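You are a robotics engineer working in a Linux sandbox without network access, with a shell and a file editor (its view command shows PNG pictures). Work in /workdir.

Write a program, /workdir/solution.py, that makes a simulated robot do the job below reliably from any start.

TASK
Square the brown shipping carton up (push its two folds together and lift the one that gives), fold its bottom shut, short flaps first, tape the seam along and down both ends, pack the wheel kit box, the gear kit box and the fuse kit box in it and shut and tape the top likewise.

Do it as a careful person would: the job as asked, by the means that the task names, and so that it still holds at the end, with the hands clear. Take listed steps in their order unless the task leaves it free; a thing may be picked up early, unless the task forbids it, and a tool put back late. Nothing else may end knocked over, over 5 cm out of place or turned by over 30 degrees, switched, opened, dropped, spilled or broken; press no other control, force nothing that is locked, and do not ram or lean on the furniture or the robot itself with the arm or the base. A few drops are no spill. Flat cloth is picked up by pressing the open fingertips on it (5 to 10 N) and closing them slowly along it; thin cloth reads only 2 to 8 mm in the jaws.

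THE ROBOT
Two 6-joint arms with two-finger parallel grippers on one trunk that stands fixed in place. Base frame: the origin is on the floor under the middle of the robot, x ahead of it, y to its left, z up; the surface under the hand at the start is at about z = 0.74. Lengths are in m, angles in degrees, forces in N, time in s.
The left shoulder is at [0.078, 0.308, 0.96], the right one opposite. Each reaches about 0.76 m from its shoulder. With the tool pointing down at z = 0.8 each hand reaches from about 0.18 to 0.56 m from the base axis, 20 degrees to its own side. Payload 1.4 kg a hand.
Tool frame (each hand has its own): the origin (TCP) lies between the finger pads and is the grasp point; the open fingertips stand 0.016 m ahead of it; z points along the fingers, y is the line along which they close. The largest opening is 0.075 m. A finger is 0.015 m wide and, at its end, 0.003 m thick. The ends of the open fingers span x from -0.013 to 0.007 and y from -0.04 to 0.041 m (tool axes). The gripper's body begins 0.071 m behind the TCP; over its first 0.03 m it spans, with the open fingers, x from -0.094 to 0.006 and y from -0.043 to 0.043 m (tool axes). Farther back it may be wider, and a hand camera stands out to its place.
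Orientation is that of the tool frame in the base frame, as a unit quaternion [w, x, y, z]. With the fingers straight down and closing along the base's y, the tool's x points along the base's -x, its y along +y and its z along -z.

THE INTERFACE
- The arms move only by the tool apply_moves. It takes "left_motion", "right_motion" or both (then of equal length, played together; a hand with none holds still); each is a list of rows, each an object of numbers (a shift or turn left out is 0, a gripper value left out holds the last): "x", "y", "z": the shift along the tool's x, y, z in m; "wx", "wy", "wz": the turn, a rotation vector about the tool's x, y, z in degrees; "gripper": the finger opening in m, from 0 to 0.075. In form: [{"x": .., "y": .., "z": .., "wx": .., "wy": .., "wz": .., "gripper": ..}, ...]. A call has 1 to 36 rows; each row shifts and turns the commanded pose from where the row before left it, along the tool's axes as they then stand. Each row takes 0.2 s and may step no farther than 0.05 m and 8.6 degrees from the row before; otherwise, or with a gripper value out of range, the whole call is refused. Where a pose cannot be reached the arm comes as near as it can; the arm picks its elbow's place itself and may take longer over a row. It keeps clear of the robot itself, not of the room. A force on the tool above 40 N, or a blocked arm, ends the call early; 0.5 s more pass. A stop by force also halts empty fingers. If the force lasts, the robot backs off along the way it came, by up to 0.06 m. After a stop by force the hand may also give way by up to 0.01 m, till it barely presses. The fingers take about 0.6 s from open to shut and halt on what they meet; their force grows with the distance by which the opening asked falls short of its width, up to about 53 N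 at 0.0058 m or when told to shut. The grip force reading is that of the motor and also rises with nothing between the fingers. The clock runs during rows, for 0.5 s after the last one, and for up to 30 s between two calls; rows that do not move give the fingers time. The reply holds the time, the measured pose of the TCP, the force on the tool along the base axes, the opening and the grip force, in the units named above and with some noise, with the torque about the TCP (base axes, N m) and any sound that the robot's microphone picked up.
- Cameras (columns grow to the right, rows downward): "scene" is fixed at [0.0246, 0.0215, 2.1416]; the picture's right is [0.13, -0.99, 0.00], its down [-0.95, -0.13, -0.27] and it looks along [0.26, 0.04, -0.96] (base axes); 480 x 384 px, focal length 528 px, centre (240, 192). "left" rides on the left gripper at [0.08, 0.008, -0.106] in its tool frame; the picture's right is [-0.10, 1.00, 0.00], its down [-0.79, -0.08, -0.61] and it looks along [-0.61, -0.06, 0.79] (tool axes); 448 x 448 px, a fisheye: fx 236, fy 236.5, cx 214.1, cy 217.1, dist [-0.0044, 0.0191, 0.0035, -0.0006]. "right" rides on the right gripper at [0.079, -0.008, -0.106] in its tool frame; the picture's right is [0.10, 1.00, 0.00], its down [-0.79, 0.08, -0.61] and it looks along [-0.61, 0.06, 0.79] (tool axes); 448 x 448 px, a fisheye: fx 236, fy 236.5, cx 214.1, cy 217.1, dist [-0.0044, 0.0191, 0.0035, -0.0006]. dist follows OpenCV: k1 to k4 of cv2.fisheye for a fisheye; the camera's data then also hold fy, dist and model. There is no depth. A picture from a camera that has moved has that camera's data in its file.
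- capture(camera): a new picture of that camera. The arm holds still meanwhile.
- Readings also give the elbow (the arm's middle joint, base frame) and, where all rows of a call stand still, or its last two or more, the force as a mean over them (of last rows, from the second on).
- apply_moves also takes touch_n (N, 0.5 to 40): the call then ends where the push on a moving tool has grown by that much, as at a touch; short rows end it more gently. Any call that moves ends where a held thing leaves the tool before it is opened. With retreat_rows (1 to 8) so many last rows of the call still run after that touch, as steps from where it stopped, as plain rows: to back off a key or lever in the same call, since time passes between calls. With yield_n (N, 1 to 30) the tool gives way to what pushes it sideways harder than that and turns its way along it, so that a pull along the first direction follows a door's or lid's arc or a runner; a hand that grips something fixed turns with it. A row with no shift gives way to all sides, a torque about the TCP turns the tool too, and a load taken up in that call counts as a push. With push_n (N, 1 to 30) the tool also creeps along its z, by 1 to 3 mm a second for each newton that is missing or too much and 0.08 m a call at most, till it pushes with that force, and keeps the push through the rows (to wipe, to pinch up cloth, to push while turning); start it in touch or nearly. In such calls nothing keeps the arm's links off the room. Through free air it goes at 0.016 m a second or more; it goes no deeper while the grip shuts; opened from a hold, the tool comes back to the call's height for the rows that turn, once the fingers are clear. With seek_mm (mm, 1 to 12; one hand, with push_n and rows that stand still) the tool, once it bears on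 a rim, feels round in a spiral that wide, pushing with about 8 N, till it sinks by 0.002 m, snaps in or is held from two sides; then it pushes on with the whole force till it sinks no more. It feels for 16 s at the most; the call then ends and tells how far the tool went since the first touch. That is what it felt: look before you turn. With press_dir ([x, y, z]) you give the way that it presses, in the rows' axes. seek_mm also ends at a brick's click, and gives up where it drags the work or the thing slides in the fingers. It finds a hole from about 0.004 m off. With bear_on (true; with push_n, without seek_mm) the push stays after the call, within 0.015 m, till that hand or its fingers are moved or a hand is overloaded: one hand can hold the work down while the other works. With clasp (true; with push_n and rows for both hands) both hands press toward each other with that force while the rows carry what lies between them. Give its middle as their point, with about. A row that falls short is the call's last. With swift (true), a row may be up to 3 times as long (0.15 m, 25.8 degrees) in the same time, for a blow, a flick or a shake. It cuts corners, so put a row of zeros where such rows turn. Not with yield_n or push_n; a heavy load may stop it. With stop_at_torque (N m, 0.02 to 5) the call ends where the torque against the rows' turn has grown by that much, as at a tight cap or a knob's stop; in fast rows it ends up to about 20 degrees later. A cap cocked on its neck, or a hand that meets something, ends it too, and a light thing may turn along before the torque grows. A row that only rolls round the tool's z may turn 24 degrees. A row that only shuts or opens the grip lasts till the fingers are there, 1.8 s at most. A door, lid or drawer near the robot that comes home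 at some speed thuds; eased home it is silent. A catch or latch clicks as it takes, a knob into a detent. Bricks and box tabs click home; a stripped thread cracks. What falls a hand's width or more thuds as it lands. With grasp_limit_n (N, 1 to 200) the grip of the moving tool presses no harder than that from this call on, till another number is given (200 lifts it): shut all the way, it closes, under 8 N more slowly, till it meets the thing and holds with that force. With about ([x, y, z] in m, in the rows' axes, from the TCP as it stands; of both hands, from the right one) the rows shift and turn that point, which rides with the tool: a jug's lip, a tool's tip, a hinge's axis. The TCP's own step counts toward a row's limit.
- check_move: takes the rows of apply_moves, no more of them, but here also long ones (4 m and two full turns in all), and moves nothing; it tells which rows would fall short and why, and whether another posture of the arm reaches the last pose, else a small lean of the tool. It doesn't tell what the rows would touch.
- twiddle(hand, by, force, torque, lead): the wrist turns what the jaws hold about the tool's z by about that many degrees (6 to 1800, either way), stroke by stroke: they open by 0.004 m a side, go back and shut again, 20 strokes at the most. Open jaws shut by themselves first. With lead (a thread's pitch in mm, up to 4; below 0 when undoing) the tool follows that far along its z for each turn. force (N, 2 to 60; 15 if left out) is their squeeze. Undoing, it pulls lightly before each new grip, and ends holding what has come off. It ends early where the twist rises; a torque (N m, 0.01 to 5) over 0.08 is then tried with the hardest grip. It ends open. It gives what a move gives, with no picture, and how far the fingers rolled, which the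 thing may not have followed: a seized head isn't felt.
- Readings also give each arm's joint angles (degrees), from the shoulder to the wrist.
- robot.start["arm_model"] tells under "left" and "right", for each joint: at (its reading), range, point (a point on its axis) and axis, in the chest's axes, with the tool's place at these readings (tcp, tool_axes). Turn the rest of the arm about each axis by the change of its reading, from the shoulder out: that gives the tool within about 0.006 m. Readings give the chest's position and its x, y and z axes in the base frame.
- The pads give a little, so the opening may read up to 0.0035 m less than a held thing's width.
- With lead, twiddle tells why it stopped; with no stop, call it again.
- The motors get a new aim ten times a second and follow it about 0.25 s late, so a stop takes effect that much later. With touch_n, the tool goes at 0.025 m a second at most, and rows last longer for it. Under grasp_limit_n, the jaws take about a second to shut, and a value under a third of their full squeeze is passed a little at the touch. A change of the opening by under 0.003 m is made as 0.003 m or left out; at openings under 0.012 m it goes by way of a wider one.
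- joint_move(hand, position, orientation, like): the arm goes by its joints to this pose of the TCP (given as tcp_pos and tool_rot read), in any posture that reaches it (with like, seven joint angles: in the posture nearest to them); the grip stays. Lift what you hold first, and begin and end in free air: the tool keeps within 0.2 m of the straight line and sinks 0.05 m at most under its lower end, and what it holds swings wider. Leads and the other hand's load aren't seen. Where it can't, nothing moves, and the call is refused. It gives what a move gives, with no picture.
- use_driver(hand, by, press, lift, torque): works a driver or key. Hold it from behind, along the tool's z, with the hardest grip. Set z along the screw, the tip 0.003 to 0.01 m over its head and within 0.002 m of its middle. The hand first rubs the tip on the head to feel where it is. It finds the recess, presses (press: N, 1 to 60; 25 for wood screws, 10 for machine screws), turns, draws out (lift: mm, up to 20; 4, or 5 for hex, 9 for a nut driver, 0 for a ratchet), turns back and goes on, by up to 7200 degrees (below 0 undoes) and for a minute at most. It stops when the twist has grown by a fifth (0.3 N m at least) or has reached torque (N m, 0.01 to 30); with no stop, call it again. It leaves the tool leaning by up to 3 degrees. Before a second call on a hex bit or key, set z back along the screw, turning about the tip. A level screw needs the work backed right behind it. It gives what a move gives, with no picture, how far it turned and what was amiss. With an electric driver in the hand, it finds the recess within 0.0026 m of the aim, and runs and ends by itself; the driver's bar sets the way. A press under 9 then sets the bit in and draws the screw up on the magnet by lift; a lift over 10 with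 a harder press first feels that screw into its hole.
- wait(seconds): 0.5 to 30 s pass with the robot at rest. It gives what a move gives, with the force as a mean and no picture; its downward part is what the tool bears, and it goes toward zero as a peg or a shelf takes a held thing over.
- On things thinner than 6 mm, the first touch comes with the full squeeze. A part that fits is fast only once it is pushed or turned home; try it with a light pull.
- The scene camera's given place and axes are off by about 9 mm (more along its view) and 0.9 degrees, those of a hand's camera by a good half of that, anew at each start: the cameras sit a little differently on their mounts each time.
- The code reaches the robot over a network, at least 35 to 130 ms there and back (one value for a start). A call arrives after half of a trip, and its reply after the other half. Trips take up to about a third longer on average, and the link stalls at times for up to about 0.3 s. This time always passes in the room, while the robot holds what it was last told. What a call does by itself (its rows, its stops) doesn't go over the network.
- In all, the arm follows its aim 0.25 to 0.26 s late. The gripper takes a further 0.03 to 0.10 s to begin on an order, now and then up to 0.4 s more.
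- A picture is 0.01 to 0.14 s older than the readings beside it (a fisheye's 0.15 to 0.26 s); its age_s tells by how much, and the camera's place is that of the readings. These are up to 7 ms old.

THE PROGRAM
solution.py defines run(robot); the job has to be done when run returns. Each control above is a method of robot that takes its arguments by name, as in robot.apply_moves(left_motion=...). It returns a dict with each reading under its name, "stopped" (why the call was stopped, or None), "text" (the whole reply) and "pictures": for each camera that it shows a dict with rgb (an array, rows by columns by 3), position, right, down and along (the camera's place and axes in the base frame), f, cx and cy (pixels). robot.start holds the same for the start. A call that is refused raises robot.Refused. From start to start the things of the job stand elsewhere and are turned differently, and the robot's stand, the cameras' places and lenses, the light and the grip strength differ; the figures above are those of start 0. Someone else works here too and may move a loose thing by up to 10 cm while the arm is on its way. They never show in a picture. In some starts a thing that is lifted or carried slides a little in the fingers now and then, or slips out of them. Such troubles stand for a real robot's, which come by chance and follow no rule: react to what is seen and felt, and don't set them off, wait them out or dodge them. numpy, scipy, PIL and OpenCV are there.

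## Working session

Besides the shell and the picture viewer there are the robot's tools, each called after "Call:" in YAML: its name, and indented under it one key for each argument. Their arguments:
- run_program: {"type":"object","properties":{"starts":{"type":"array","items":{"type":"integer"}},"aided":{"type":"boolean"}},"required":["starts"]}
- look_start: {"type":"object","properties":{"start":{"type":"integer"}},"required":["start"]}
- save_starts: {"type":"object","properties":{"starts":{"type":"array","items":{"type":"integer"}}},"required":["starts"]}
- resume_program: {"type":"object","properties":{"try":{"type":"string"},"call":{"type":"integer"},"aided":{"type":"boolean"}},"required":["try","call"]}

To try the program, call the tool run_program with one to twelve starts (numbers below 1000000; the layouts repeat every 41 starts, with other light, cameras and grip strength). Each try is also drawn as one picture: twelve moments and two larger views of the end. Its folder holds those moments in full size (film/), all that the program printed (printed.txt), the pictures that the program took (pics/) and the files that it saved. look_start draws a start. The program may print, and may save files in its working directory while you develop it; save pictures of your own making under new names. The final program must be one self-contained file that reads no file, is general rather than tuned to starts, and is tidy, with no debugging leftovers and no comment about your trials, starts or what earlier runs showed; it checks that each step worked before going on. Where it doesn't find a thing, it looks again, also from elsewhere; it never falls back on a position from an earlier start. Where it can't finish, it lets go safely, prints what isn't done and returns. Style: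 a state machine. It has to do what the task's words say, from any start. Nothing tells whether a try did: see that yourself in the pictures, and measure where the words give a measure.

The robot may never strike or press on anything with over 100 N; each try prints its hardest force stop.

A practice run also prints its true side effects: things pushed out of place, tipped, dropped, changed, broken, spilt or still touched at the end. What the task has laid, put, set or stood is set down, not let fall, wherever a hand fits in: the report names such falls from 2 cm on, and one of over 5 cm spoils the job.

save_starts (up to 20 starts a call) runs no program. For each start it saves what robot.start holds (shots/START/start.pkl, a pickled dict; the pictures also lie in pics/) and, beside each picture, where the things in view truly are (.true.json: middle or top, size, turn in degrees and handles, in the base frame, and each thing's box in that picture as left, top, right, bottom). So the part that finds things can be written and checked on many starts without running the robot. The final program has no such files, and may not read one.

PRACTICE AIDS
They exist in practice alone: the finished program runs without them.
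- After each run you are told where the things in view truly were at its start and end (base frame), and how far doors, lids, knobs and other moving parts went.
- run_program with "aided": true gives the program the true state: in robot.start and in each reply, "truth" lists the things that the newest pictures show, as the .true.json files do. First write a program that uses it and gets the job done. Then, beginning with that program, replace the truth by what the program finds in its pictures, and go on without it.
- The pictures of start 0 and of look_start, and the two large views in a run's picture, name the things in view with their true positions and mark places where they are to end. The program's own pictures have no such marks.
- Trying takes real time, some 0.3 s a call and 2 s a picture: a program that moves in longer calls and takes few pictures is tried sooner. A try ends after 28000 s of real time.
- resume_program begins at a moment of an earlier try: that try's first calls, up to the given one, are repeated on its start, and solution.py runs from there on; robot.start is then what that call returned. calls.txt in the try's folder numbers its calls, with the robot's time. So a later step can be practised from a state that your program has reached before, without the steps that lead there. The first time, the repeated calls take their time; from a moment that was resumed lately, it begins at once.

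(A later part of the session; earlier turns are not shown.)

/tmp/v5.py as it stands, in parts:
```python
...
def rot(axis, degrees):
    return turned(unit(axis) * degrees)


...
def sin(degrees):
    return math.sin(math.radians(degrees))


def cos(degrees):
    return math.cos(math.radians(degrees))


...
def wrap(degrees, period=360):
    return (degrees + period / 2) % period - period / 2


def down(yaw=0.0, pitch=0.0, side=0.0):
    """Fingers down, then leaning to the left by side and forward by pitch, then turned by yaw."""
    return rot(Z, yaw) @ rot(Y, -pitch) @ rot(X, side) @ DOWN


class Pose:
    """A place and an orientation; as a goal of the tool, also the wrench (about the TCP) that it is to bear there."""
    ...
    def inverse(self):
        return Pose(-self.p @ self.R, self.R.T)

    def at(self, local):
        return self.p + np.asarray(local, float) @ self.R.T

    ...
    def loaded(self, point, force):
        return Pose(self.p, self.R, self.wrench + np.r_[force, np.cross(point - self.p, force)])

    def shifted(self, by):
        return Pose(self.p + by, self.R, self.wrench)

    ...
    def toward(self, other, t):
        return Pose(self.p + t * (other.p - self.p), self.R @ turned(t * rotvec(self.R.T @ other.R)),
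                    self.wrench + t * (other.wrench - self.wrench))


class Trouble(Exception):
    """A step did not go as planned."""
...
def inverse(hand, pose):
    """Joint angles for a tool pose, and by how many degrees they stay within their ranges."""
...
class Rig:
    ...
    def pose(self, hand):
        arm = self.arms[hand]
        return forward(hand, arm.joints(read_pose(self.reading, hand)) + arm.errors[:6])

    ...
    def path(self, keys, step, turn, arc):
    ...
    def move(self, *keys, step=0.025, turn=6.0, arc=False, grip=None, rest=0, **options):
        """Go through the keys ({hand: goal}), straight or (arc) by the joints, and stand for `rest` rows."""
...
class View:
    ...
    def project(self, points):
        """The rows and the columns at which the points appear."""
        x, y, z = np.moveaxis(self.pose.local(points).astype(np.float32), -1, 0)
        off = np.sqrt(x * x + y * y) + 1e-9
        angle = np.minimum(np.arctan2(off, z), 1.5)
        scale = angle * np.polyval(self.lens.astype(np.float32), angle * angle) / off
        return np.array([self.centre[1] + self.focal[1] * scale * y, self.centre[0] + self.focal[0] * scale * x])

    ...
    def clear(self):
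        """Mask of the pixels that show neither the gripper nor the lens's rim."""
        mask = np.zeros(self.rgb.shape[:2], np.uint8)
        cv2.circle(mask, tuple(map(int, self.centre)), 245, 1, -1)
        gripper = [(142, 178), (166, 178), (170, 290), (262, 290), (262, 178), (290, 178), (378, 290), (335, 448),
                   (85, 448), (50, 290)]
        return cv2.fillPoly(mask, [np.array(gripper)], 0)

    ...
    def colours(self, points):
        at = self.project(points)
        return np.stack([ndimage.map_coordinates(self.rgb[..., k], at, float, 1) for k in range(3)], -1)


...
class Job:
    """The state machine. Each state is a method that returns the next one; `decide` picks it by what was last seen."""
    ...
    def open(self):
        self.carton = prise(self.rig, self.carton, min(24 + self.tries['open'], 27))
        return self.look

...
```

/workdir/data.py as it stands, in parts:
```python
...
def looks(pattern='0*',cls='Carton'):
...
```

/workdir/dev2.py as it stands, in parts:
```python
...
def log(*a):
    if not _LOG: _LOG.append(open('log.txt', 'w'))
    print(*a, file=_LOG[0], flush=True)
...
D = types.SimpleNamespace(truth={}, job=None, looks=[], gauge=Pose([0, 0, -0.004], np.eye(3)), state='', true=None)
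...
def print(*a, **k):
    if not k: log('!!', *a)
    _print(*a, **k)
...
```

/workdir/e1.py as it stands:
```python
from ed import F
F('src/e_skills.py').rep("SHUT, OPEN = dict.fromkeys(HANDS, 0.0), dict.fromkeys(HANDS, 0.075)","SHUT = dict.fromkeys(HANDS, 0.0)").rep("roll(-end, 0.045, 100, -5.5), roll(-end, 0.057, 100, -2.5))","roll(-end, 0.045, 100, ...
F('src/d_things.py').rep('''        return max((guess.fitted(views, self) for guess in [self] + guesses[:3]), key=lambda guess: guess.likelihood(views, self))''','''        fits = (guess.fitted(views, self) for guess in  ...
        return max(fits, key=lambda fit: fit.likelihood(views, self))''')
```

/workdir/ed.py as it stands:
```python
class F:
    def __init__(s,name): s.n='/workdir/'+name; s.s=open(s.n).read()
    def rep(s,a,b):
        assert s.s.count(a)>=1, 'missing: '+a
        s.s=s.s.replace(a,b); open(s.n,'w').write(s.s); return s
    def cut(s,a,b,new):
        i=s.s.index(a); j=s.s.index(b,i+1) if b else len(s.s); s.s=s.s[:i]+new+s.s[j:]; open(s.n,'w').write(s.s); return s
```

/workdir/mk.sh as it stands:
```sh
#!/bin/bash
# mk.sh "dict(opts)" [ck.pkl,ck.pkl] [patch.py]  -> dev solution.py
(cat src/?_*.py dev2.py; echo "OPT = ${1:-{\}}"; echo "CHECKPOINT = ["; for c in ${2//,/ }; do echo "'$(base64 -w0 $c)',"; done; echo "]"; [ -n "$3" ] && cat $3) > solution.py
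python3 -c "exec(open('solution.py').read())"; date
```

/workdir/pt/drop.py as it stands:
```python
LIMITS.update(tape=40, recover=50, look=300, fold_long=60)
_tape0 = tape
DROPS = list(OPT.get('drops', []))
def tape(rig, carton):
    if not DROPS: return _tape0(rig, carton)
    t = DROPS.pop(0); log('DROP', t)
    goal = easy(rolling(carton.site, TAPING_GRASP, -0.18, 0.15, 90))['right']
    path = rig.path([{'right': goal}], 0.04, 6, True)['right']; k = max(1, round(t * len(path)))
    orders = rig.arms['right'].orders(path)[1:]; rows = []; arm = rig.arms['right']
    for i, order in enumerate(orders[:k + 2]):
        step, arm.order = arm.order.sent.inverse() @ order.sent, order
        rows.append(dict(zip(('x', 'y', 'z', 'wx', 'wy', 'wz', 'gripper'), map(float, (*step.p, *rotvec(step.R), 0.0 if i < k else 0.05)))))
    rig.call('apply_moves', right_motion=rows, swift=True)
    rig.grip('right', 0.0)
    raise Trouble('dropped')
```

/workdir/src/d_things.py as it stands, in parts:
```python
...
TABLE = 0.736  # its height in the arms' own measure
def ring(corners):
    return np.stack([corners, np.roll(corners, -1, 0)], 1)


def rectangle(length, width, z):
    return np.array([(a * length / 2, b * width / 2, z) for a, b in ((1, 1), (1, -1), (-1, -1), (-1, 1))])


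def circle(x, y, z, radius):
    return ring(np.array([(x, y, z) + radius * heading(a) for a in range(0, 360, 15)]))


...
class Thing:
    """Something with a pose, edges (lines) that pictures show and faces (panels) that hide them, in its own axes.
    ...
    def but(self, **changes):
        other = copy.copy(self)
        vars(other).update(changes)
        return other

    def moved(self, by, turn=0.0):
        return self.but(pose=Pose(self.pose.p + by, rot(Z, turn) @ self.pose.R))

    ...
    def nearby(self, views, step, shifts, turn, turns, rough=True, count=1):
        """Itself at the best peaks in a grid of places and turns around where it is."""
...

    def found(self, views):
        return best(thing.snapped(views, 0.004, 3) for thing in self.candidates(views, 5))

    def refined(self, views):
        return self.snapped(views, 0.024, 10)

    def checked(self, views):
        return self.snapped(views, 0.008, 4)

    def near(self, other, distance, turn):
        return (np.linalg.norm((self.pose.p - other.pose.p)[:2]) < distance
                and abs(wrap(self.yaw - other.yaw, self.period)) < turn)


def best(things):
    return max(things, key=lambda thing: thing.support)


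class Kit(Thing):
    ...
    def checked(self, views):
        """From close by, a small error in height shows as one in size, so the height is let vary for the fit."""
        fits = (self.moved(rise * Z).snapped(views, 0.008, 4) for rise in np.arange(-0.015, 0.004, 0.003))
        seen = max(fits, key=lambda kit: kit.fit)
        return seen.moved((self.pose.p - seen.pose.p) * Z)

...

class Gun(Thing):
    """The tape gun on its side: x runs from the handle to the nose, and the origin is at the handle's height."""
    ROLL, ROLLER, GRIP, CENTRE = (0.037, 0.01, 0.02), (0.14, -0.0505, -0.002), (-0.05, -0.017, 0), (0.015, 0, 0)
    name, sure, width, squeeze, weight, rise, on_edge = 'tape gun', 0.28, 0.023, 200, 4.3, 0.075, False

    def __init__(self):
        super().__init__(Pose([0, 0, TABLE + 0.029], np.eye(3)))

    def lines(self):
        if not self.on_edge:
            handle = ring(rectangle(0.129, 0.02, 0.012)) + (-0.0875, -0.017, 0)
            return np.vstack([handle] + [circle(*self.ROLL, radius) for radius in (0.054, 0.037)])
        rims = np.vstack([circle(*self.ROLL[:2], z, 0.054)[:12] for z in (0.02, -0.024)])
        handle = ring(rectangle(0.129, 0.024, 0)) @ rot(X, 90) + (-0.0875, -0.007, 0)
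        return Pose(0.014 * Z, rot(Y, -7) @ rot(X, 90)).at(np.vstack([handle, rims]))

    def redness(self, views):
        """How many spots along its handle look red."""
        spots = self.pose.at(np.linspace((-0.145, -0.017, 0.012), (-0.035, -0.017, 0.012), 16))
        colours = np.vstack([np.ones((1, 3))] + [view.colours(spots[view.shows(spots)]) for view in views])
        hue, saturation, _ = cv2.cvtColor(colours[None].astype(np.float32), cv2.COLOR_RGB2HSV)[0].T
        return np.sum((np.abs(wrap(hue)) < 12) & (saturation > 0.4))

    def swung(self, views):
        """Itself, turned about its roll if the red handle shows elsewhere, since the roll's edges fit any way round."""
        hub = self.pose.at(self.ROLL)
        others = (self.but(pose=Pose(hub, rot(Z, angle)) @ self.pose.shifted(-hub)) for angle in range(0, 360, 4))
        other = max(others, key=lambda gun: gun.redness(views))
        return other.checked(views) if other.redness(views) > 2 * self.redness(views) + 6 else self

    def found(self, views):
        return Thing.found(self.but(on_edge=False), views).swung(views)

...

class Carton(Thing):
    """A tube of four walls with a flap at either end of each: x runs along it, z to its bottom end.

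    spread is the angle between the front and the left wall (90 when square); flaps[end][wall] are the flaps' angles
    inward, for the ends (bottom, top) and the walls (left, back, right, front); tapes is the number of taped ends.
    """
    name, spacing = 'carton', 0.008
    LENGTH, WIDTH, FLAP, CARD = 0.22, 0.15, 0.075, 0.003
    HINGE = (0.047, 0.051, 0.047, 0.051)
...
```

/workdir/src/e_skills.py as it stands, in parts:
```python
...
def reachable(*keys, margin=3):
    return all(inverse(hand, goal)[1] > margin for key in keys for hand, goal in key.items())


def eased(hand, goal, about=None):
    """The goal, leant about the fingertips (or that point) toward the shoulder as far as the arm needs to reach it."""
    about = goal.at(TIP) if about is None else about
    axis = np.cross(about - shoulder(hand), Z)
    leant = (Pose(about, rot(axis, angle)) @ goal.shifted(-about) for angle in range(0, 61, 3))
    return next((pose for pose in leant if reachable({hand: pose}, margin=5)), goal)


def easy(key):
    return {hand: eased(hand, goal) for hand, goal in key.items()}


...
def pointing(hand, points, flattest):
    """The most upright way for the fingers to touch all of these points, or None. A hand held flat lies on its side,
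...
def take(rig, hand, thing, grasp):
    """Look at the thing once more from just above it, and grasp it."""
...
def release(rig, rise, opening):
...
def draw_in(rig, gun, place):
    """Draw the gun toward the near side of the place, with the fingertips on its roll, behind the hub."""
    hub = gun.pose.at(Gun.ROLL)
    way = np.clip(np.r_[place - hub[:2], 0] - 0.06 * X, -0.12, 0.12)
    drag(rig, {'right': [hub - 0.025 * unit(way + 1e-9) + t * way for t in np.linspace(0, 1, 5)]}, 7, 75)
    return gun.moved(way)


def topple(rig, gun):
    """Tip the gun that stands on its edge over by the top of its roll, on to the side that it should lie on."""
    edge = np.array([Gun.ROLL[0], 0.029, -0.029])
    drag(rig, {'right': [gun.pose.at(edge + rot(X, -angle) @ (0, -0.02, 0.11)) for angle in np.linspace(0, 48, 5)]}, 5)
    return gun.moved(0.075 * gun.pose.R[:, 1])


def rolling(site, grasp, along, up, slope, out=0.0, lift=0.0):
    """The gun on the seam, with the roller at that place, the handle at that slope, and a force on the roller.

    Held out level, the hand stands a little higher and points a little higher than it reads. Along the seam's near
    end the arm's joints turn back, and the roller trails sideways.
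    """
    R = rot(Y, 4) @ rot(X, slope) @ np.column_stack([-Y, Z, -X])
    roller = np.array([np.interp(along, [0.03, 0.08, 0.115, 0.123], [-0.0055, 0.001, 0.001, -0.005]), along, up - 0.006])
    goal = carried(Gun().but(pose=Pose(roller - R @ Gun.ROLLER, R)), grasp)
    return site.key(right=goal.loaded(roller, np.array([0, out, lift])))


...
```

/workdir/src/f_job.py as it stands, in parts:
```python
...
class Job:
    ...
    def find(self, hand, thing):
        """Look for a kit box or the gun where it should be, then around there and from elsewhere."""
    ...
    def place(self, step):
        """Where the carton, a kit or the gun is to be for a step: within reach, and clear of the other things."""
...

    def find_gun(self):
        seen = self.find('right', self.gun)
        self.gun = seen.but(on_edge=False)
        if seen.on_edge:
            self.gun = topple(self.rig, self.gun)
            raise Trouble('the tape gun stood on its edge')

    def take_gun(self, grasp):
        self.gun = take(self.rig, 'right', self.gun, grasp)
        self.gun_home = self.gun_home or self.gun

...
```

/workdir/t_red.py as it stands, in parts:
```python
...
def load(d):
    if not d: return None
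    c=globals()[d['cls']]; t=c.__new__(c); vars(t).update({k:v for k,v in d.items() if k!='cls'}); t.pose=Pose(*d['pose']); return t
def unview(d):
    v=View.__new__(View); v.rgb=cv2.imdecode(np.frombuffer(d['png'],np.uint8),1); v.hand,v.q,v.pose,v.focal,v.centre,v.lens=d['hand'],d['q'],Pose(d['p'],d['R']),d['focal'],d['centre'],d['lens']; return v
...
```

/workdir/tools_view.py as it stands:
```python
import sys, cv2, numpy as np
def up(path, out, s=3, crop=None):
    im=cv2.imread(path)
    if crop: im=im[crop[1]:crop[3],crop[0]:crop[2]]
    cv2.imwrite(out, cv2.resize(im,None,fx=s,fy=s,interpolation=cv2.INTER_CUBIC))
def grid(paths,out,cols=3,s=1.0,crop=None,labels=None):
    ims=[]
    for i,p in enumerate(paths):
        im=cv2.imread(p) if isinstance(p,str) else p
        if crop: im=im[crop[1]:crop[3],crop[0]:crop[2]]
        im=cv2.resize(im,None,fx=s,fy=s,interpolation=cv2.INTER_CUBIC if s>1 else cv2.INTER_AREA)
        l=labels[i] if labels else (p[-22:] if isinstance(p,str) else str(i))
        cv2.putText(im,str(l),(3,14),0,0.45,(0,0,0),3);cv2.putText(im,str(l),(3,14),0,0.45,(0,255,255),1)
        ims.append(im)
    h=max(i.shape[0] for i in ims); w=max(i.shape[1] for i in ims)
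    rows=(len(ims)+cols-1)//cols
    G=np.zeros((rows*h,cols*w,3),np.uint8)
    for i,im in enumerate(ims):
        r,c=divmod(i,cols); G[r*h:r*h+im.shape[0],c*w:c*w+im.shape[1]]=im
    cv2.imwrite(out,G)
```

```bash
cd /workdir && export OMP_NUM_THREADS=1 && cat > /tmp/v.py <<'EOF'
import sys; sys.path.insert(0,'/workdir')
from t_red import *
from tools_view import grid
L=[l for l in pickle.load(open('runs/088_start209/looks.pkl','rb')) if l['prior']['cls']=='Gun' and l['how']=='refined']
ims=[];lab=[]
for l in L[4:5]+L[7:11]:
    v=unview(l['views'][-1]); t=load(l['true']); c=v.project(t.pose.p[None])[:,0].astype(int)
    im=np.pad(v.rgb[...,::-1],((120,120),(120,120),(0,0)))[c[0]+20:c[0]+220,c[1]+5:c[1]+235].copy(); ims.append(im); lab.append('%d tilt%d'%(l['n'],t.tilt))
grid(ims,'v/a.png',3,1.7,labels=lab)
EOF
python3 /tmp/v.py; python3 -c "
import json
for t in json.load(open('shots/209/pics/000_scene.true.json')):
    if 'gun' in t['name']: print(t)
for t in json.load(open('shots/209/pics/000_right.true.json')):
    if 'gun' in t['name']: print(t)"
```

```text
  File "<string>", line 4, in <module>
    if 'gun' in t['name']: print(t)
                ~^^^^^^^^
TypeError: string indices must be integers, not 'str'
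```

View /workdir/v/a.png

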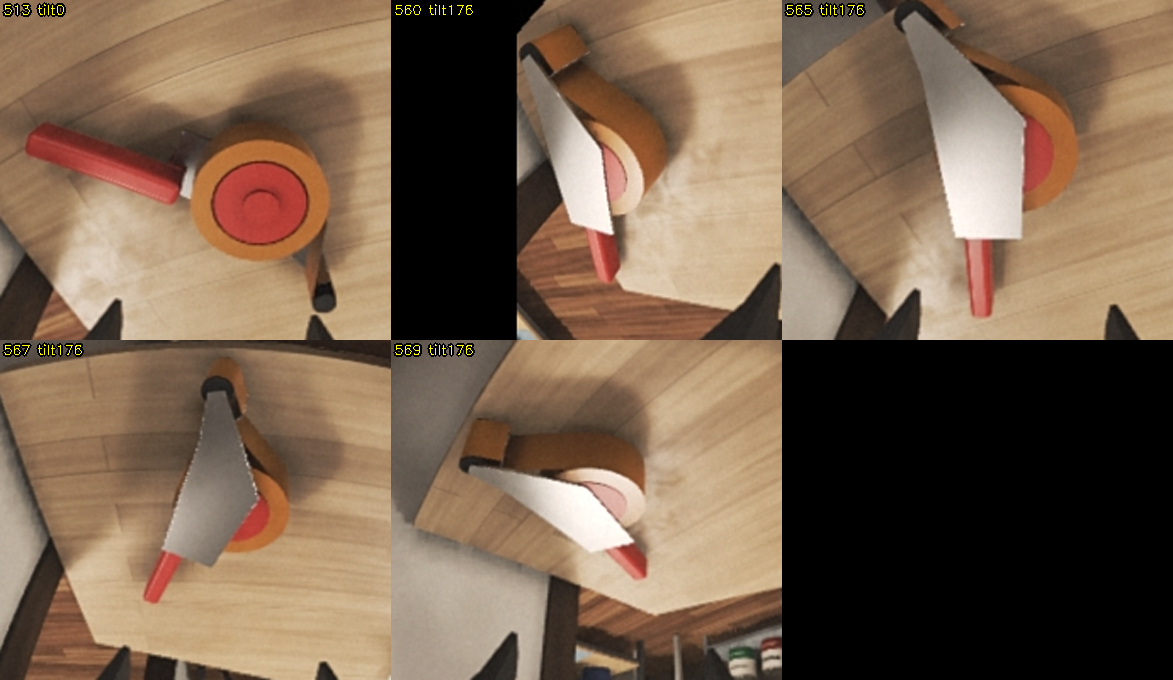

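```bash
cd /workdir && export OMP_NUM_THREADS=1 && cat > /tmp/v.py <<'EOF'
import sys; sys.path.insert(0,'/workdir')
from t_red import *
from tools_view import grid
L=[l for l in pickle.load(open('runs/088_start209/looks.pkl','rb')) if l['prior']['cls']=='Gun' and l['how']=='refined']
ims=[]
for l,z in ((L[8],0.027),(L[9],0.027),(L[8],0.010),(L[9],0.010)):
    v=unview(l['views'][-1]); t=load(l['true']); P=Pose(t.pose.p+(0.015,0.009,0),t.pose.R)
    x,y=np.meshgrid(np.arange(-0.18,0.18,0.0006),np.arange(0.1,-0.1,-0.0006))
    im=v.colours(P.at(np.stack([x,y,0*x+z],-1)))[...,::-1].astype(np.uint8).copy()
    for a in np.arange(-0.16,0.18,0.02):
        for b in np.arange(-0.08,0.1,0.02): cv2.circle(im,(round((a+0.18)/0.0006),round((0.1-b)/0.0006)),3 if abs(a)+abs(b)<1e-6 else 1,(255,0,0),-1)
    ims.append(im)
grid(ims,'v/a.png',2,1,labels=['z27','z27','z10','z10'])
EOF
python3 /tmp/v.py
```

```text
(no output)
```

View /workdir/v/a.png

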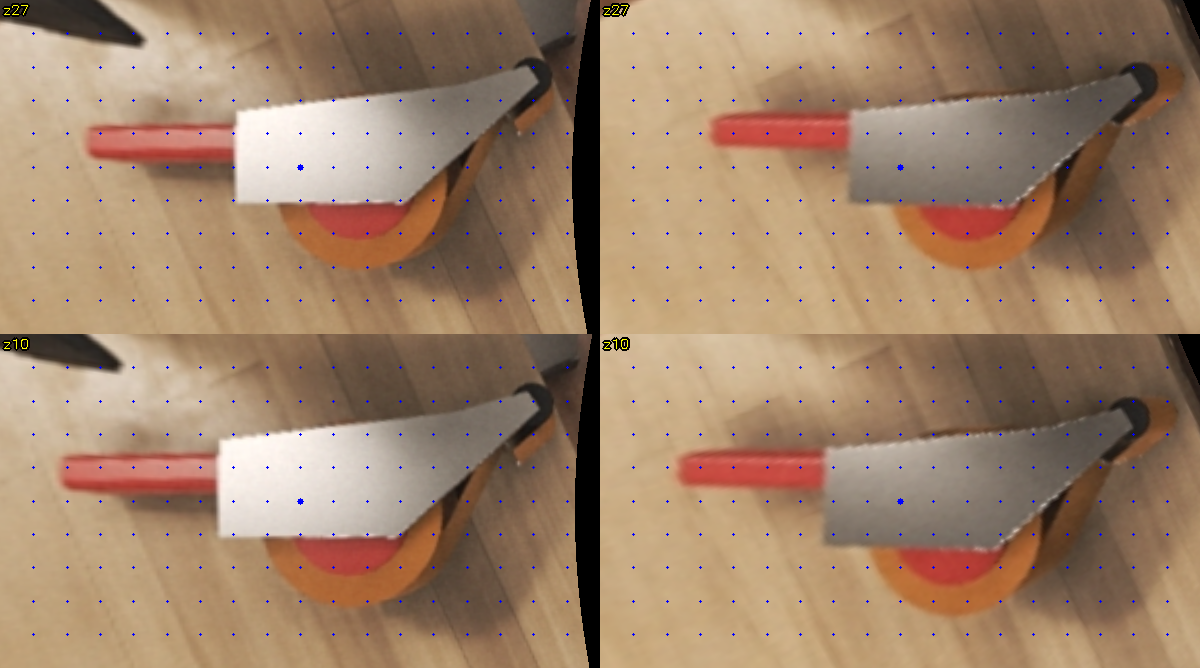

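```bash
cd /workdir && export OMP_NUM_THREADS=1 && sed -n '/^def circle/,/^def /p;/^def ring/,/^def /p' src/d_things.py | head -20 && python3 - <<'EOF'
from ed import F
f=F('src/d_things.py')
f.cut('class Gun(Thing):','    def redness','''class Gun(Thing):
    """The tape gun: x runs from the handle to the nose, and the origin is at the handle's height.

    It lies on its plate, with the roll on top. After a slip it may lie on its roll, or stand on its edge with the plate
    to its left.
    """
    ROLL, ROLLER, GRIP, CENTRE = (0.037, 0.01, 0.02), (0.14, -0.0505, -0.002), (-0.05, -0.017, 0), (0.015, 0, 0)
    name, sure, width, squeeze, weight, rise, on = 'tape gun', 0.28, 0.023, 200, 4.3, 0.075, 'plate'

    def __init__(self):
        super().__init__(Pose([0, 0, TABLE + 0.029], np.eye(3)))

    def lines(self):
        if self.on == 'plate':
            handle = ring(rectangle(0.129, 0.02, 0.012)) + (-0.0875, -0.017, 0)
            return np.vstack([handle] + [circle(*self.ROLL, radius) for radius in (0.054, 0.037)])
        if self.on == 'roll':
            plate = np.array([(-43, 35, 16), (90, 47, 16), (144, 62, 16), (62, -23, 16), (-43, -23, 16)]) / 1000
            handle = ring(rectangle(0.1, 0.02, 0)) + (-0.1, 0.017, 0)
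            return np.vstack([handle, ring(plate), circle(0.037, -0.01, 0.012, 0.054)[13:]])
        rims = np.vstack([circle(*self.ROLL[:2], z, 0.054)[:12] for z in (0.02, -0.024)])
        handle = ring(rectangle(0.129, 0.024, 0)) @ rot(X, 90) + (-0.0875, -0.007, 0)
        return Pose(0.014 * Z, rot(Y, -7) @ rot(X, 90)).at(np.vstack([handle, rims]))

''')
f.cut('''    def found(self, views):
        return Thing.found(self.but(on_edge=False)''','class Carton(Thing)','''    def found(self, views):
        seen = Thing.found(self, views).swung(views)
        return seen if seen.fit > 1.5 * self.sure else best([seen, Thing.found(self.but(on='roll'), views)])

    def refined(self, views):
        seen = Thing.refined(self, views)
        if seen.fit > self.sure:
            return seen.swung(views)
        guesses = self.but(on='edge').nearby(views, 0.006, 15, 5, 14, count=5)
        return best([seen] + [guess.checked(views) for guess in guesses])


''')
f=F('src/e_skills.py')
f.rep('''def rolling(site''','''def turn_over(rig, gun, place):
    """Pinch the end of the handle, lift it till the gun hangs in the fingers, and lay the gun down the other way up.

    A gun whose handle is out of reach is drawn in instead.
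    """
    def hanging(at, roll, angle, along):
        point = (along, 0.017 if at is gun else -0.017, 0.28 * sin(angle))
        tool = at.pose @ Pose(point, rot(Y, (angle - 90) / 4) @ down(roll))
        return {'right': eased('right', tool.loaded(tool.p, -gun.weight * (0.4 + 0.6 * sin(angle)) * Z), tool.p)}

    for yaw, roll in itertools.product(sorted(range(-160, 200, 15), key=lambda yaw: abs(yaw - 20)), (0, 180)):
        after, grasp = gun.but(pose=Pose((*place, gun.pose.p[2]), rot(Z, yaw))), Pose((-0.122, 0.017, -0.009), rot(Y, -22) @ down(roll))
        keys = ([hanging(gun, roll, angle, -0.122) for angle in (10, 40, 90)]
                + [hanging(after, roll + 180, angle, 0.14 - 0.262 * cos(angle)) for angle in (90, 70, 50, 30, 15, 0)])
        if reachable({'right': gun.pose @ grasp}, *keys):
            take(rig, 'right', gun.but(squeeze=20), grasp)
            rig.move(*keys, step=0.015, turn=5)
            release(rig, gun.rise, 0.058)
            return after
    return draw_in(rig, gun, place)


def rolling(site''')
f=F('src/f_job.py')
f.cut('    def find_gun(self):','    def take_gun','''    def find_gun(self):
        seen = self.find('right', self.gun)
        self.gun = seen.but(on='plate')
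        if seen.on != 'plate':
            after = topple(self.rig, seen) if seen.on == 'edge' else turn_over(self.rig, seen, self.place('gun'))
            self.gun = after.but(on='plate')
            raise Trouble('the tape gun had come to rest on its ' + seen.on)

''')
EOF
grep -n on_edge src/*.py dev2.py dry2.py; cat > t_red3.py <<'EOF'
from t_red import *
import multiprocessing
def go(a):
    f,l=a; views=[unview(v) for v in l['views']]; p=load(l['prior']); t=load(l['true'])
    seen=p.refined(views)
    if seen.fit<1.5*seen.sure: seen=best([seen,p.found(views).checked(views)])
    return '%s %d n%d %s y%.0f fit%.2f'%(f[5:17],l['n'],len(views),seen.on,seen.yaw,seen.fit)+(' tilt%d e%s %.0f'%(t.tilt,(1000*(seen.pose.p-t.pose.p))[:2].round(),wrap(seen.yaw-t.yaw)) if t else '')
if __name__=='__main__':
    A=[]
    for f in sorted(glob.glob('runs/0[678]*/looks.pkl')):
        L=[l for l in pickle.load(open(f,'rb')) if l['prior']['cls']=='Gun' and l['how']=='refined' and l['views'] and l['seen'] and (l['seen']['fit']<0.42 or l['seen'].get('on_edge'))]
        A+=[(f,l) for l in L[:9 if '088' in f else 3]]
    print('\n'.join(multiprocessing.Pool(2).map(go,A[-34:])))
EOF
time python3 t_red3.py
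```

```text
def ring(corners):
    return np.stack([corners, np.roll(corners, -1, 0)], 1)


def rectangle(length, width, z):
def circle(x, y, z, radius):
    return ring(np.array([(x, y, z) + radius * heading(a) for a in range(0, 360, 15)]))


def dotted(lines, spacing):
061_start60/ 158 n1 plate y4 fit0.58
071_start83/ 207 n1 edge y46 fit0.53 tilt90 e[ 2. -1.] 0
071_start83/ 209 n2 edge y45 fit0.43 tilt90 e[ 0. -1.] -0
071_start83/ 211 n3 edge y44 fit0.32 tilt90 e[-1. -1.] -2
071_start95/ 186 n1 plate y34 fit0.65 tilt0 e[1. 2.] 0
073_start83/ 207 n1 edge y46 fit0.53 tilt90 e[ 2. -1.] 0
073_start83/ 216 n1 edge y73 fit0.49 tilt90 e[ 4. -2.] 0
073_start83/ 225 n1 roll y-89 fit0.29 tilt90 e[-122.  -64.] 173
075_start83/ 207 n1 edge y46 fit0.54 tilt90 e[ 2. -1.] 0
087_start209 467 n1 plate y102 fit0.68
088_start209 467 n1 plate y102 fit0.68 tilt0 e[ 4. 16.] -1
088_start209 481 n1 plate y154 fit0.68 tilt0 e[12. 14.] 2
088_start209 495 n1 plate y154 fit0.65 tilt0 e[13. 11.] 1
088_start209 530 n1 plate y26 fit0.64 tilt0 e[16. 10.] 1
088_start209 560 n1 roll y159 fit0.59 tilt176 e[24.  3.] 3
088_start209 565 n1 roll y156 fit0.57 tilt176 e[18.  7.] 0
088_start209 567 n2 roll y155 fit0.43 tilt176 e[17.  9.] -1
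088_start209 569 n3 roll y156 fit0.36 tilt176 e[19.  6.] 0
088_start209 578 n1 roll y157 fit0.56 tilt176 e[19. 10.] 1
real	0m22.744s
user	0m33.086s
sys	0m3.142s
```

```bash
cd /workdir && export OMP_NUM_THREADS=1 && python3 - <<'EOF'
from ed import F
f=F('src/d_things.py')
f.rep('''        return seen if seen.fit > 1.5 * self.sure else best([seen, Thing.found(self.but(on='roll'), views)])
''','''        if seen.fit > 1.5 * self.sure:
            return seen
        other = Thing.found(self.but(on='roll'), views)
        return other if other.fit > 1.5 * self.sure else seen
''')
f=F('pt/drop.py')
f.rep("LIMITS.update(tape=40, recover=50, look=300, fold_long=60)","""LIMITS.update(tape=40, recover=50, look=300, fold_long=60)
_recover0 = Job.recover
@functools.wraps(_recover0)
def _recover(job):
    D.since = getattr(D, 'since', 0) + 1
    return _recover0(job) if D.since < 6 else None
Job.recover = _recover""")
f.rep("log('DROP', t)","log('DROP', t); D.since = 0")
EOF
cat pt/far.py pt/drop.py > /tmp/p.py; ./mk.sh "dict(drops=[0.2,0.4,0.6,0.8,0.95,0.3,0.5])" "" /tmp/p.py
```

```text
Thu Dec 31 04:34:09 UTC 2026
```

Call:
resume_program:
  try: "085_start209"
  call: 455
  aided: true

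```text
start 209: the program ran to its end; ended at 1400 s after 163 calls; force stops 0; side effects: order carton back top is still touched; order carton front top is still touched; picture: runs/089_start209/film.png
truly, at the start (base frame, m): brown shipping carton middle [0.508, -0.215, 0.742], turned -91.0 degrees; wheel kit box middle [0.475, 0.135, 0.765], turned -90.0 degrees; brown shipping carton inside top [0.463, -0.215, 0.818], turned -91.0 degrees; gear kit box middle [0.567, 0.135, 0.768], turned -90.0 degrees; fuse kit box middle [0.387, 0.135, 0.762], turned -90.0 degrees; oak board middle [0.4, 0.39, 0.865], turned -90.0 degrees; brown shipping carton left bottom flap middle [0.423, -0.179, 0.748], turned to 0.0 degrees (shut 90.0, open 0.0); brown shipping carton front bottom flap middle [0.419, -0.214, 0.742], turned to 0.0 degrees (shut 90.0, open 0.0); brown shipping carton left wall middle [0.508, -0.18, 0.748], turned to 2.0 degrees (shut 90.0, open 0.0); brown shipping carton back bottom flap middle [0.417, -0.364, 0.751], turned to 0.0 degrees (shut 90.0, open 0.0); battery lead middle [0.494, 0.573, 0.854], turned -90.0 degrees; brown shipping carton back wall middle [0.506, -0.365, 0.751], turned to 178.0 degrees (shut 90.0, open 0.0); sanding block middle [0.56, 0.35, 0.865], turned -90.0 degrees; battery lead middle [0.53, 0.573, 0.854], turned -90.0 degrees; brown shipping carton left top flap middle [0.593, -0.181, 0.748], turned to 0.0 degrees (shut 90.0, open 0.0); brown shipping carton front top flap middle [0.597, -0.216, 0.742], turned to 0.0 degrees (shut 90.0, open 0.0)
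truly, at the end (base frame, m): brown shipping carton middle [0.492, -0.094, 0.792], turned -52.0 degrees; gear kit box middle [0.403, -0.167, 0.767], turned -44.0 degrees; brown shipping carton left top flap middle [0.387, -0.084, 0.839], turned to 90.0 degrees (shut 90.0, open 0.0); brown shipping carton back top flap middle [0.402, -0.167, 0.843], turned to 90.3 degrees (shut 90.0, open 0.0); brown shipping carton front top flap middle [0.461, -0.118, 0.843], turned to 90.3 degrees (shut 90.0, open 0.0); brown shipping carton left wall middle [0.363, -0.054, 0.792], turned to 89.0 degrees (shut 90.0, open 0.0); red tape gun middle [0.375, -0.547, 0.767], turned 100.0 degrees; brown shipping carton back wall middle [0.371, -0.19, 0.792], turned to 91.0 degrees (shut 90.0, open 0.0); brown shipping carton right top flap middle [0.476, -0.201, 0.839], turned to 90.0 degrees (shut 90.0, open 0.0); brown shipping carton back bottom flap middle [0.402, -0.167, 0.742], turned to 90.0 degrees (shut 90.0, open 0.0); brown shipping carton right bottom flap middle [0.476, -0.201, 0.745], turned to 89.7 degrees (shut 90.0, open 0.0); brown shipping carton right wall middle [0.5, -0.231, 0.792], turned to 89.0 degrees (shut 90.0, open 0.0); order board middle [0.475, 0.135, 0.744], turned -90.0 degrees; carton leaflet middle [0.744, -0.015, 0.873], turned -86.0 degrees
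truly, parts that move: brown shipping carton left bottom flap turns from 90 (shut) to 0 (open) degrees: 0 at the start, 0 to 0 on the way, 0 at the end; brown shipping carton front bottom flap turns from 90 (shut) to 0 (open) degrees: 0 at the start, 0 to 0 on the way, 0 at the end; brown shipping carton left wall turns from 90 (shut) to 0 (open) degrees: 2 at the start, 2 to 89.2 on the way, 89 at the end; brown shipping carton back bottom flap turns from 90 (shut) to 0 (open) degrees: 0 at the start, 0 to 90 on the way, 90 at the end; brown shipping carton back wall turns from 90 (shut) to 0 (open) degrees: 178 at the start, 90.8 to 178 on the way, 91 at the end; brown shipping carton left top flap turns from 90 (shut) to 0 (open) degrees: 0 at the start, 0 to 90 on the way, 90 at the end; brown shipping carton front top flap turns from 90 (shut) to 0 (open) degrees: 0 at the start, 0 to 90.3 on the way, 90.3 at the end; brown shipping carton back top flap turns from 90 (shut) to 0 (open) degrees: 53.2 at the start, 53.2 to 90.3 on the way, 90.3 at the end
tape: stopped in row 26 (right hand): the arm was blocked (hand on something outside); the commanded pose is now the measured one
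tape: stopped in row 21 (right hand): the arm was blocked (hand on something outside); the commanded pose is now the measured one
tape: dropped
tape: dropped
tape: the tape gun had come to rest on its roll
tape: the tape gun had come to rest on its roll
tape: the tape gun had come to rest on its roll
tape: the tape gun had come to rest on its roll
tape: the tape gun had come to rest on its roll
```

```bash
cd /workdir; sed -n '/DROP 0.4/,$p' runs/089_start209/log.txt | grep -v "hold_shut\|views_of\|withdraw\|r car\|== fold_long\|f tap\|r tap\|== " | cut -c1-130
```

```text
DROP 0.4
   >> #555 thud
!! tape: dropped
  c tap [0.429 -0.604 0.763] y128 tilt176 e[19 4] 2 fit0.52
  . #566 drag:7 r p[0.429 -0.600 0.836] e[-2 -2 1] er[0 0 0] F[0 -2 2] ff[0 0 0] g0
  . #567 drag:8 r p[0.386 -0.529 0.795] e[11 -10 10] er[-2 -3 0] F[4 -6 13] ff[2 -3 7] g0
  . #568 drag:9 r p[0.382 -0.525 0.846] e[7 -6 1] er[-1 -1 0] F[0 1 -2] ff[0 0 0] g0
!! tape: the tape gun had come to rest on its roll
  c tap [0.388 -0.541 0.763] y98 tilt176 e[17 10] 0 fit0.60
  . #579 drag:7 r p[0.408 -0.489 0.836] e[-6 6 1] er[1 2 0] F[-1 0 2] ff[0 0 0] g0
  . #580 drag:8 r p[0.404 -0.494 0.797] e[19 2 12] er[0 -4 0] F[8 2 14] ff[4 0 7] g0
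  . #581 drag:9 r p[0.393 -0.493 0.846] e[8 4 1] er[1 -1 0] F[-1 0 -2] ff[0 0 0] g0
!! tape: the tape gun had come to rest on its roll
  c tap [0.375 -0.547 0.763] y99 tilt176 e[17 10] 0 fit0.59
  . #592 drag:7 r p[0.395 -0.506 0.835] e[-5 2 0] er[0 2 0] F[-1 -1 2] ff[0 0 0] g0
  . #593 drag:8 r p[0.399 -0.508 0.798] e[15 -3 13] er[-1 -3 1] F[7 0 14] ff[4 -1 7] g0
  . #594 drag:9 r p[0.393 -0.506 0.846] e[9 -1 1] er[-1 -2 1] F[-1 0 -1] ff[0 0 0] g0
!! tape: the tape gun had come to rest on its roll
  c tap [0.375 -0.547 0.763] y99 tilt176 e[17 10] 0 fit0.59
  . #605 drag:7 r p[0.394 -0.505 0.836] e[-6 4 1] er[1 2 0] F[-1 0 2] ff[0 0 0] g0
  . #606 drag:8 r p[0.397 -0.508 0.798] e[12 -3 13] er[-1 -3 0] F[7 0 15] ff[4 -1 7] g0
  . #607 drag:9 r p[0.390 -0.505 0.844] e[6 0 -1] er[0 -1 1] F[0 -1 -2] ff[0 0 0] g0
!! tape: the tape gun had come to rest on its roll
  c tap [0.375 -0.547 0.763] y100 tilt176 e[17 9] -1 fit0.60
  . #618 drag:7 r p[0.394 -0.504 0.835] e[-6 6 0] er[1 1 0] F[0 0 2] ff[0 0 0] g0
  . #619 drag:8 r p[0.399 -0.507 0.798] e[15 -2 13] er[-1 -3 1] F[8 0 15] ff[4 -1 7] g0
  . #620 drag:9 r p[0.393 -0.507 0.846] e[9 -2 1] er[-1 -2 0] F[0 0 -2] ff[0 0 0] g0
!! tape: the tape gun had come to rest on its roll
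```

```bash
cd /workdir && export OMP_NUM_THREADS=1 && cat > /tmp/r.py <<'EOF'
import glob
for _f in sorted(glob.glob('src/?_*.py')): exec(compile(open(_f).read(),_f,'exec'))
gun=Gun().moved(np.array([0.39,-0.54,0]),99); place=(0.42,-0.5)
def hanging(at, roll, angle, along):
    point = (along, 0.017 if at is gun else -0.017, 0.28 * sin(angle))
    tool = at.pose @ Pose(point, rot(Y, (angle - 90) / 4) @ down(roll))
    return eased('right', tool)
for roll in (0,180):
    print(roll,[(round(m),q.round()) for q,m in (inverse('right',hanging(gun,roll,a,-0.122)) for a in (0,40,90))])
for yaw in range(-160,200,40):
  for roll in (0,180):
    after=gun.but(pose=Pose((*place, gun.pose.p[2]), rot(Z, yaw)))
    print(yaw,roll,[round(inverse('right',hanging(after,roll+180,a,0.14-0.262*cos(a)))[1]) for a in (90,70,50,30,15,0)])
EOF
python3 /tmp/r.py
```

```text
0 [(-33, array([ -49.,   85.,   14.,  101.,   78., -150.])), (-30, array([ -47.,   64.,   14.,  112.,   83., -147.])), (-28, array([ -44.,   53.,   14.,  113.,   90., -143.]))]
180 [(11, array([-54.,  73.,  40.,  67.,  78.,  25.])), (12, array([-53.,  50.,  41.,  76.,  82.,  28.])), (13, array([-51.,  37.,  42.,  74.,  89.,  31.]))]
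-160 0 [6, 6, 9, 8, 14, 16]
-160 180 [7, -6, -17, -25, -28, -30]
-120 0 [7, 8, 7, 12, 20, 27]
-120 180 [8, 7, 8, 13, 8, 4]
-80 0 [-37, -13, -1, 10, 17, 20]
-80 180 [8, 8, 12, 33, 50, 49]
-40 0 [-67, -54, -52, -49, -47, -45]
-40 180 [15, 8, 16, 43, 43, 31]
0 0 [-68, -31, -24, -15, -9, -7]
0 180 [8, 7, 12, 38, 53, 43]
40 0 [-39, 8, 8, 23, 35, 39]
40 180 [10, 11, 9, 22, 30, 27]
80 0 [6, 7, 9, 7, 10, 16]
80 180 [6, 9, 7, -2, -7, -10]
120 0 [5, 7, 5, 12, 7, 9]
120 180 [-9, -23, -31, -36, -39, -40]
160 0 [5, 6, 9, 15, 9, 10]
160 180 [-51, -55, -57, -58, -58, -58]
```

```bash
cd /workdir && export OMP_NUM_THREADS=1 && python3 - <<'EOF'
from ed import F
f=F('src/e_skills.py')
f.cut('def turn_over(','def rolling(site','''def turn_over(rig, gun, place):
    """Pinch the end of the handle, lift it till the gun hangs in the fingers, and lay the gun down the other way up.

    A gun whose handle is out of reach is drawn in instead.
    """
    def hanging(tool, angle):
        return easy({'right': tool.loaded(tool.p, -gun.weight * (0.4 + 0.6 * sin(angle)) * Z)})

    for yaw, roll, pitch in itertools.product(sorted(range(-160, 200, 20), key=abs), (0, 180), (15, 0, 30, -15)):
        grasp = Pose((-0.122, 0.017, -0.009), down(roll, pitch))
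        after = gun.but(pose=Pose((*place, gun.pose.p[2]), rot(Z, yaw)))
        keys = [hanging((gun.pose @ grasp).shifted(0.3 * sin(angle) * Z), angle) for angle in (5, 30, 90)]
        for angle, length in ((90, 0.29), (80, 0.27), (65, 0.265), (45, 0.265), (25, 0.265), (10, 0.265), (0, 0.265)):
            point = (0.14 - length * cos(angle), -0.017, length * sin(angle))
            keys.append(hanging(after.pose @ Pose(point, rot(Y, -20 - angle / 4) @ down(roll + 180)), angle))
        if reachable({'right': gun.pose @ grasp}, *keys):
            take(rig, 'right', gun.but(squeeze=20), grasp)
            rig.move(*keys, step=0.015, turn=5)
            release(rig, gun.rise, 0.058)
            return after
    return draw_in(rig, gun, place)


''')
EOF
cat > t_flip.py <<'EOF'
import glob,sys,time
for _f in sorted(glob.glob('src/?_*.py')): exec(compile(open(_f).read(),_f,'exec'))
def drag(rig,paths,press,fl=55):
    if pointing('right',paths['right'],fl) is None: raise Trouble('nodrag')
G=[]
def take(rig,hand,thing,grasp): G.append(grasp)
def release(*a): pass
class R:
    def move(s,*keys,**k):
        for a,b in zip(keys,keys[1:]):
            if min(inverse('right',a['right'].toward(b['right'],t))[1] for t in np.linspace(0,1,12))<-5: raise Trouble('path')
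def solve(a):
    W,x,y,yaw=a; g=Gun().moved(np.array([x,y,0.]),yaw); place=np.array([max(W[0]-0.07,0.42),W[1]-0.64]); s=''
    try:
        for k in range(4):
            G.clear(); g=turn_over(R(),g,place)
            if G: return s+'%d'%round(g.yaw)+('a' if G[0].R[0,0]<0 else 'b')
            s+='d'
    except Trouble as e: return s+'X'+str(e)[0]
    return 'LOOP'
if __name__=='__main__':
    import multiprocessing; P=multiprocessing.Pool(2)
    for W in ((0.375,0.235),(0.475,0.135),(0.575,0.135)):
        print('W',W)
        for x in (0.4,0.52,0.64):
            for y in (W[1]-0.55,W[1]-0.7):
                print('  %.2f %.2f'%(x,y),' '.join('%-6s'%s for s in P.map(solve,[(W,x,y,yaw) for yaw in range(-180,180,30)])))
EOF
time python3 t_flip.py
```

```text
W (0.375, 0.235)
  0.40 -0.32 0b     0b     0b     0b     0b     60a    60a    Xp     0b     0b     0b     0b    
  0.40 -0.46 0b     0b     0b     0b     60a    60a    Xp     0b     0b     0b     0b     0b    
  0.52 -0.32 0b     0b     0b     0b     0b     60a    Xp     Xp     0b     0b     0b     0b    
  0.52 -0.46 d0b    0b     0b     0b     60a    Xp     Xp     0b     0b     0b     0b     0b    
  0.64 -0.32 d0b    d0b    d0b    d0b    0b     60a    Xp     Xp     0b     d0b    d0b    d0b   
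  0.64 -0.46 d0b    d0b    d0b    d0b    60a    Xp     Xp     Xp     d0b    d0b    d0b    d0b   
W (0.475, 0.135)
  0.40 -0.42 0b     0b     0b     0b     0b     60a    Xp     0b     0b     0b     0b     0b    
  0.40 -0.56 0b     0b     0b     0b     Xp     Xp     Xp     0b     0b     0b     0b     0b    
  0.52 -0.42 0b     0b     0b     0b     0b     Xp     Xp     Xp     0b     0b     0b     0b    
  0.52 -0.56 d0b    d0b    d0b    0b     Xp     Xp     Xp     0b     0b     d0b    d0b    d0b   
  0.64 -0.42 dd0b   dd0b   d0b    d0b    0b     Xp     Xp     Xp     d0b    d0b    dd0b   dd0b  
  0.64 -0.56 dd0b   dd0b   d0b    d0b    Xp     Xp     Xp     0b     d0b    d0b    dd0b   dd0b  
W (0.575, 0.135)
  0.40 -0.42 0b     0b     0b     0b     0b     60a    Xp     0b     0b     0b     0b     0b    
  0.40 -0.56 0b     0b     0b     0b     Xp     Xp     Xp     0b     0b     0b     0b     0b    
  0.52 -0.42 0b     0b     0b     0b     0b     Xp     Xp     Xp     0b     0b     0b     0b    
  0.52 -0.56 d0b    d0b    d0b    0b     Xp     Xp     Xp     0b     0b     d0b    d0b    d0b   
  0.64 -0.42 dd0b   dd0b   d0b    d0b    0b     Xp     Xp     Xp     d0b    d0b    dd0b   dd0b  
  0.64 -0.56 dd0b   dd0b   d0b    d0b    Xp     Xp     Xp     0b     d0b    d0b    dd0b   dd0b  
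real	2m2.176s
user	3m19.676s
sys	0m0.112s
```

```bash
cd /workdir && export OMP_NUM_THREADS=1 && python3 - <<'EOF'
from ed import F
f=F('src/e_skills.py')
f.cut('    for yaw, roll, pitch in itertools.product(sorted','    return draw_in(rig, gun, place)','''    def laying(after, roll, angle):
        length = np.interp(angle, [65, 80, 90], [0.265, 0.27, 0.295])
        point = (0.14 - length * cos(angle), -0.017, length * sin(angle))
        return hanging(after.pose @ Pose(point, rot(Y, -20 - angle / 4) @ down(roll + 180)), angle)

    for yaw, roll, pitch in itertools.product(sorted(range(-160, 200, 20), key=abs), (0, 180), (15, 0, 30, -15)):
        grasp = Pose((-0.122, 0.017, -0.009), down(roll, pitch))
        after = gun.but(pose=Pose((*place, gun.pose.p[2]), rot(Z, yaw)))
        lift = [hanging((gun.pose @ grasp).shifted(0.305 * sin(angle) * Z), angle) for angle in (5, 30, 90)]
        lay = [laying(after, roll, angle) for angle in (90, 80, 65, 45, 25, 10, 0)]
        if reachable({'right': gun.pose @ grasp}, *lift, *lay):
            take(rig, 'right', gun.but(squeeze=20), grasp)
            rig.move(*lift, step=0.015, turn=5)
            rig.move(lay[0], arc=True, step=0.02, turn=5)
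            rig.move(*lay[1:], step=0.015, turn=5)
            release(rig, gun.rise, 0.058)
            return after
''')
F('t_flip.py').rep("for W in ((0.375,0.235),(0.475,0.135),(0.575,0.135)):","for W in ((0.475,0.135),):")
EOF
python3 t_flip.py; cat pt/far.py pt/drop.py > /tmp/p.py; ./mk.sh "dict(drops=[0.2,0.4,0.6,0.8,0.95,0.3,0.5])" "" /tmp/p.py
```

```text
W (0.475, 0.135)
  0.40 -0.42 0b     0b     0b     0b     0b     60a    60a    0b     0b     0b     0b     0b    
  0.40 -0.56 0b     0b     0b     0b     60a    60a    60a    0b     0b     0b     0b     0b    
  0.52 -0.42 0b     0b     0b     0b     0b     60a    60a    60a    0b     0b     0b     0b    
  0.52 -0.56 d0b    d0b    d0b    0b     60a    60a    60a    0b     0b     d0b    d0b    d0b   
  0.64 -0.42 dd0b   dd0b   d0b    d0b    0b     60a    60a    60a    d0b    d0b    dd0b   dd0b  
  0.64 -0.56 dd0b   dd0b   d0b    d0b    60a    60a    60a    0b     d0b    d0b    dd0b   dd0b  
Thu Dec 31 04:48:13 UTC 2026
```

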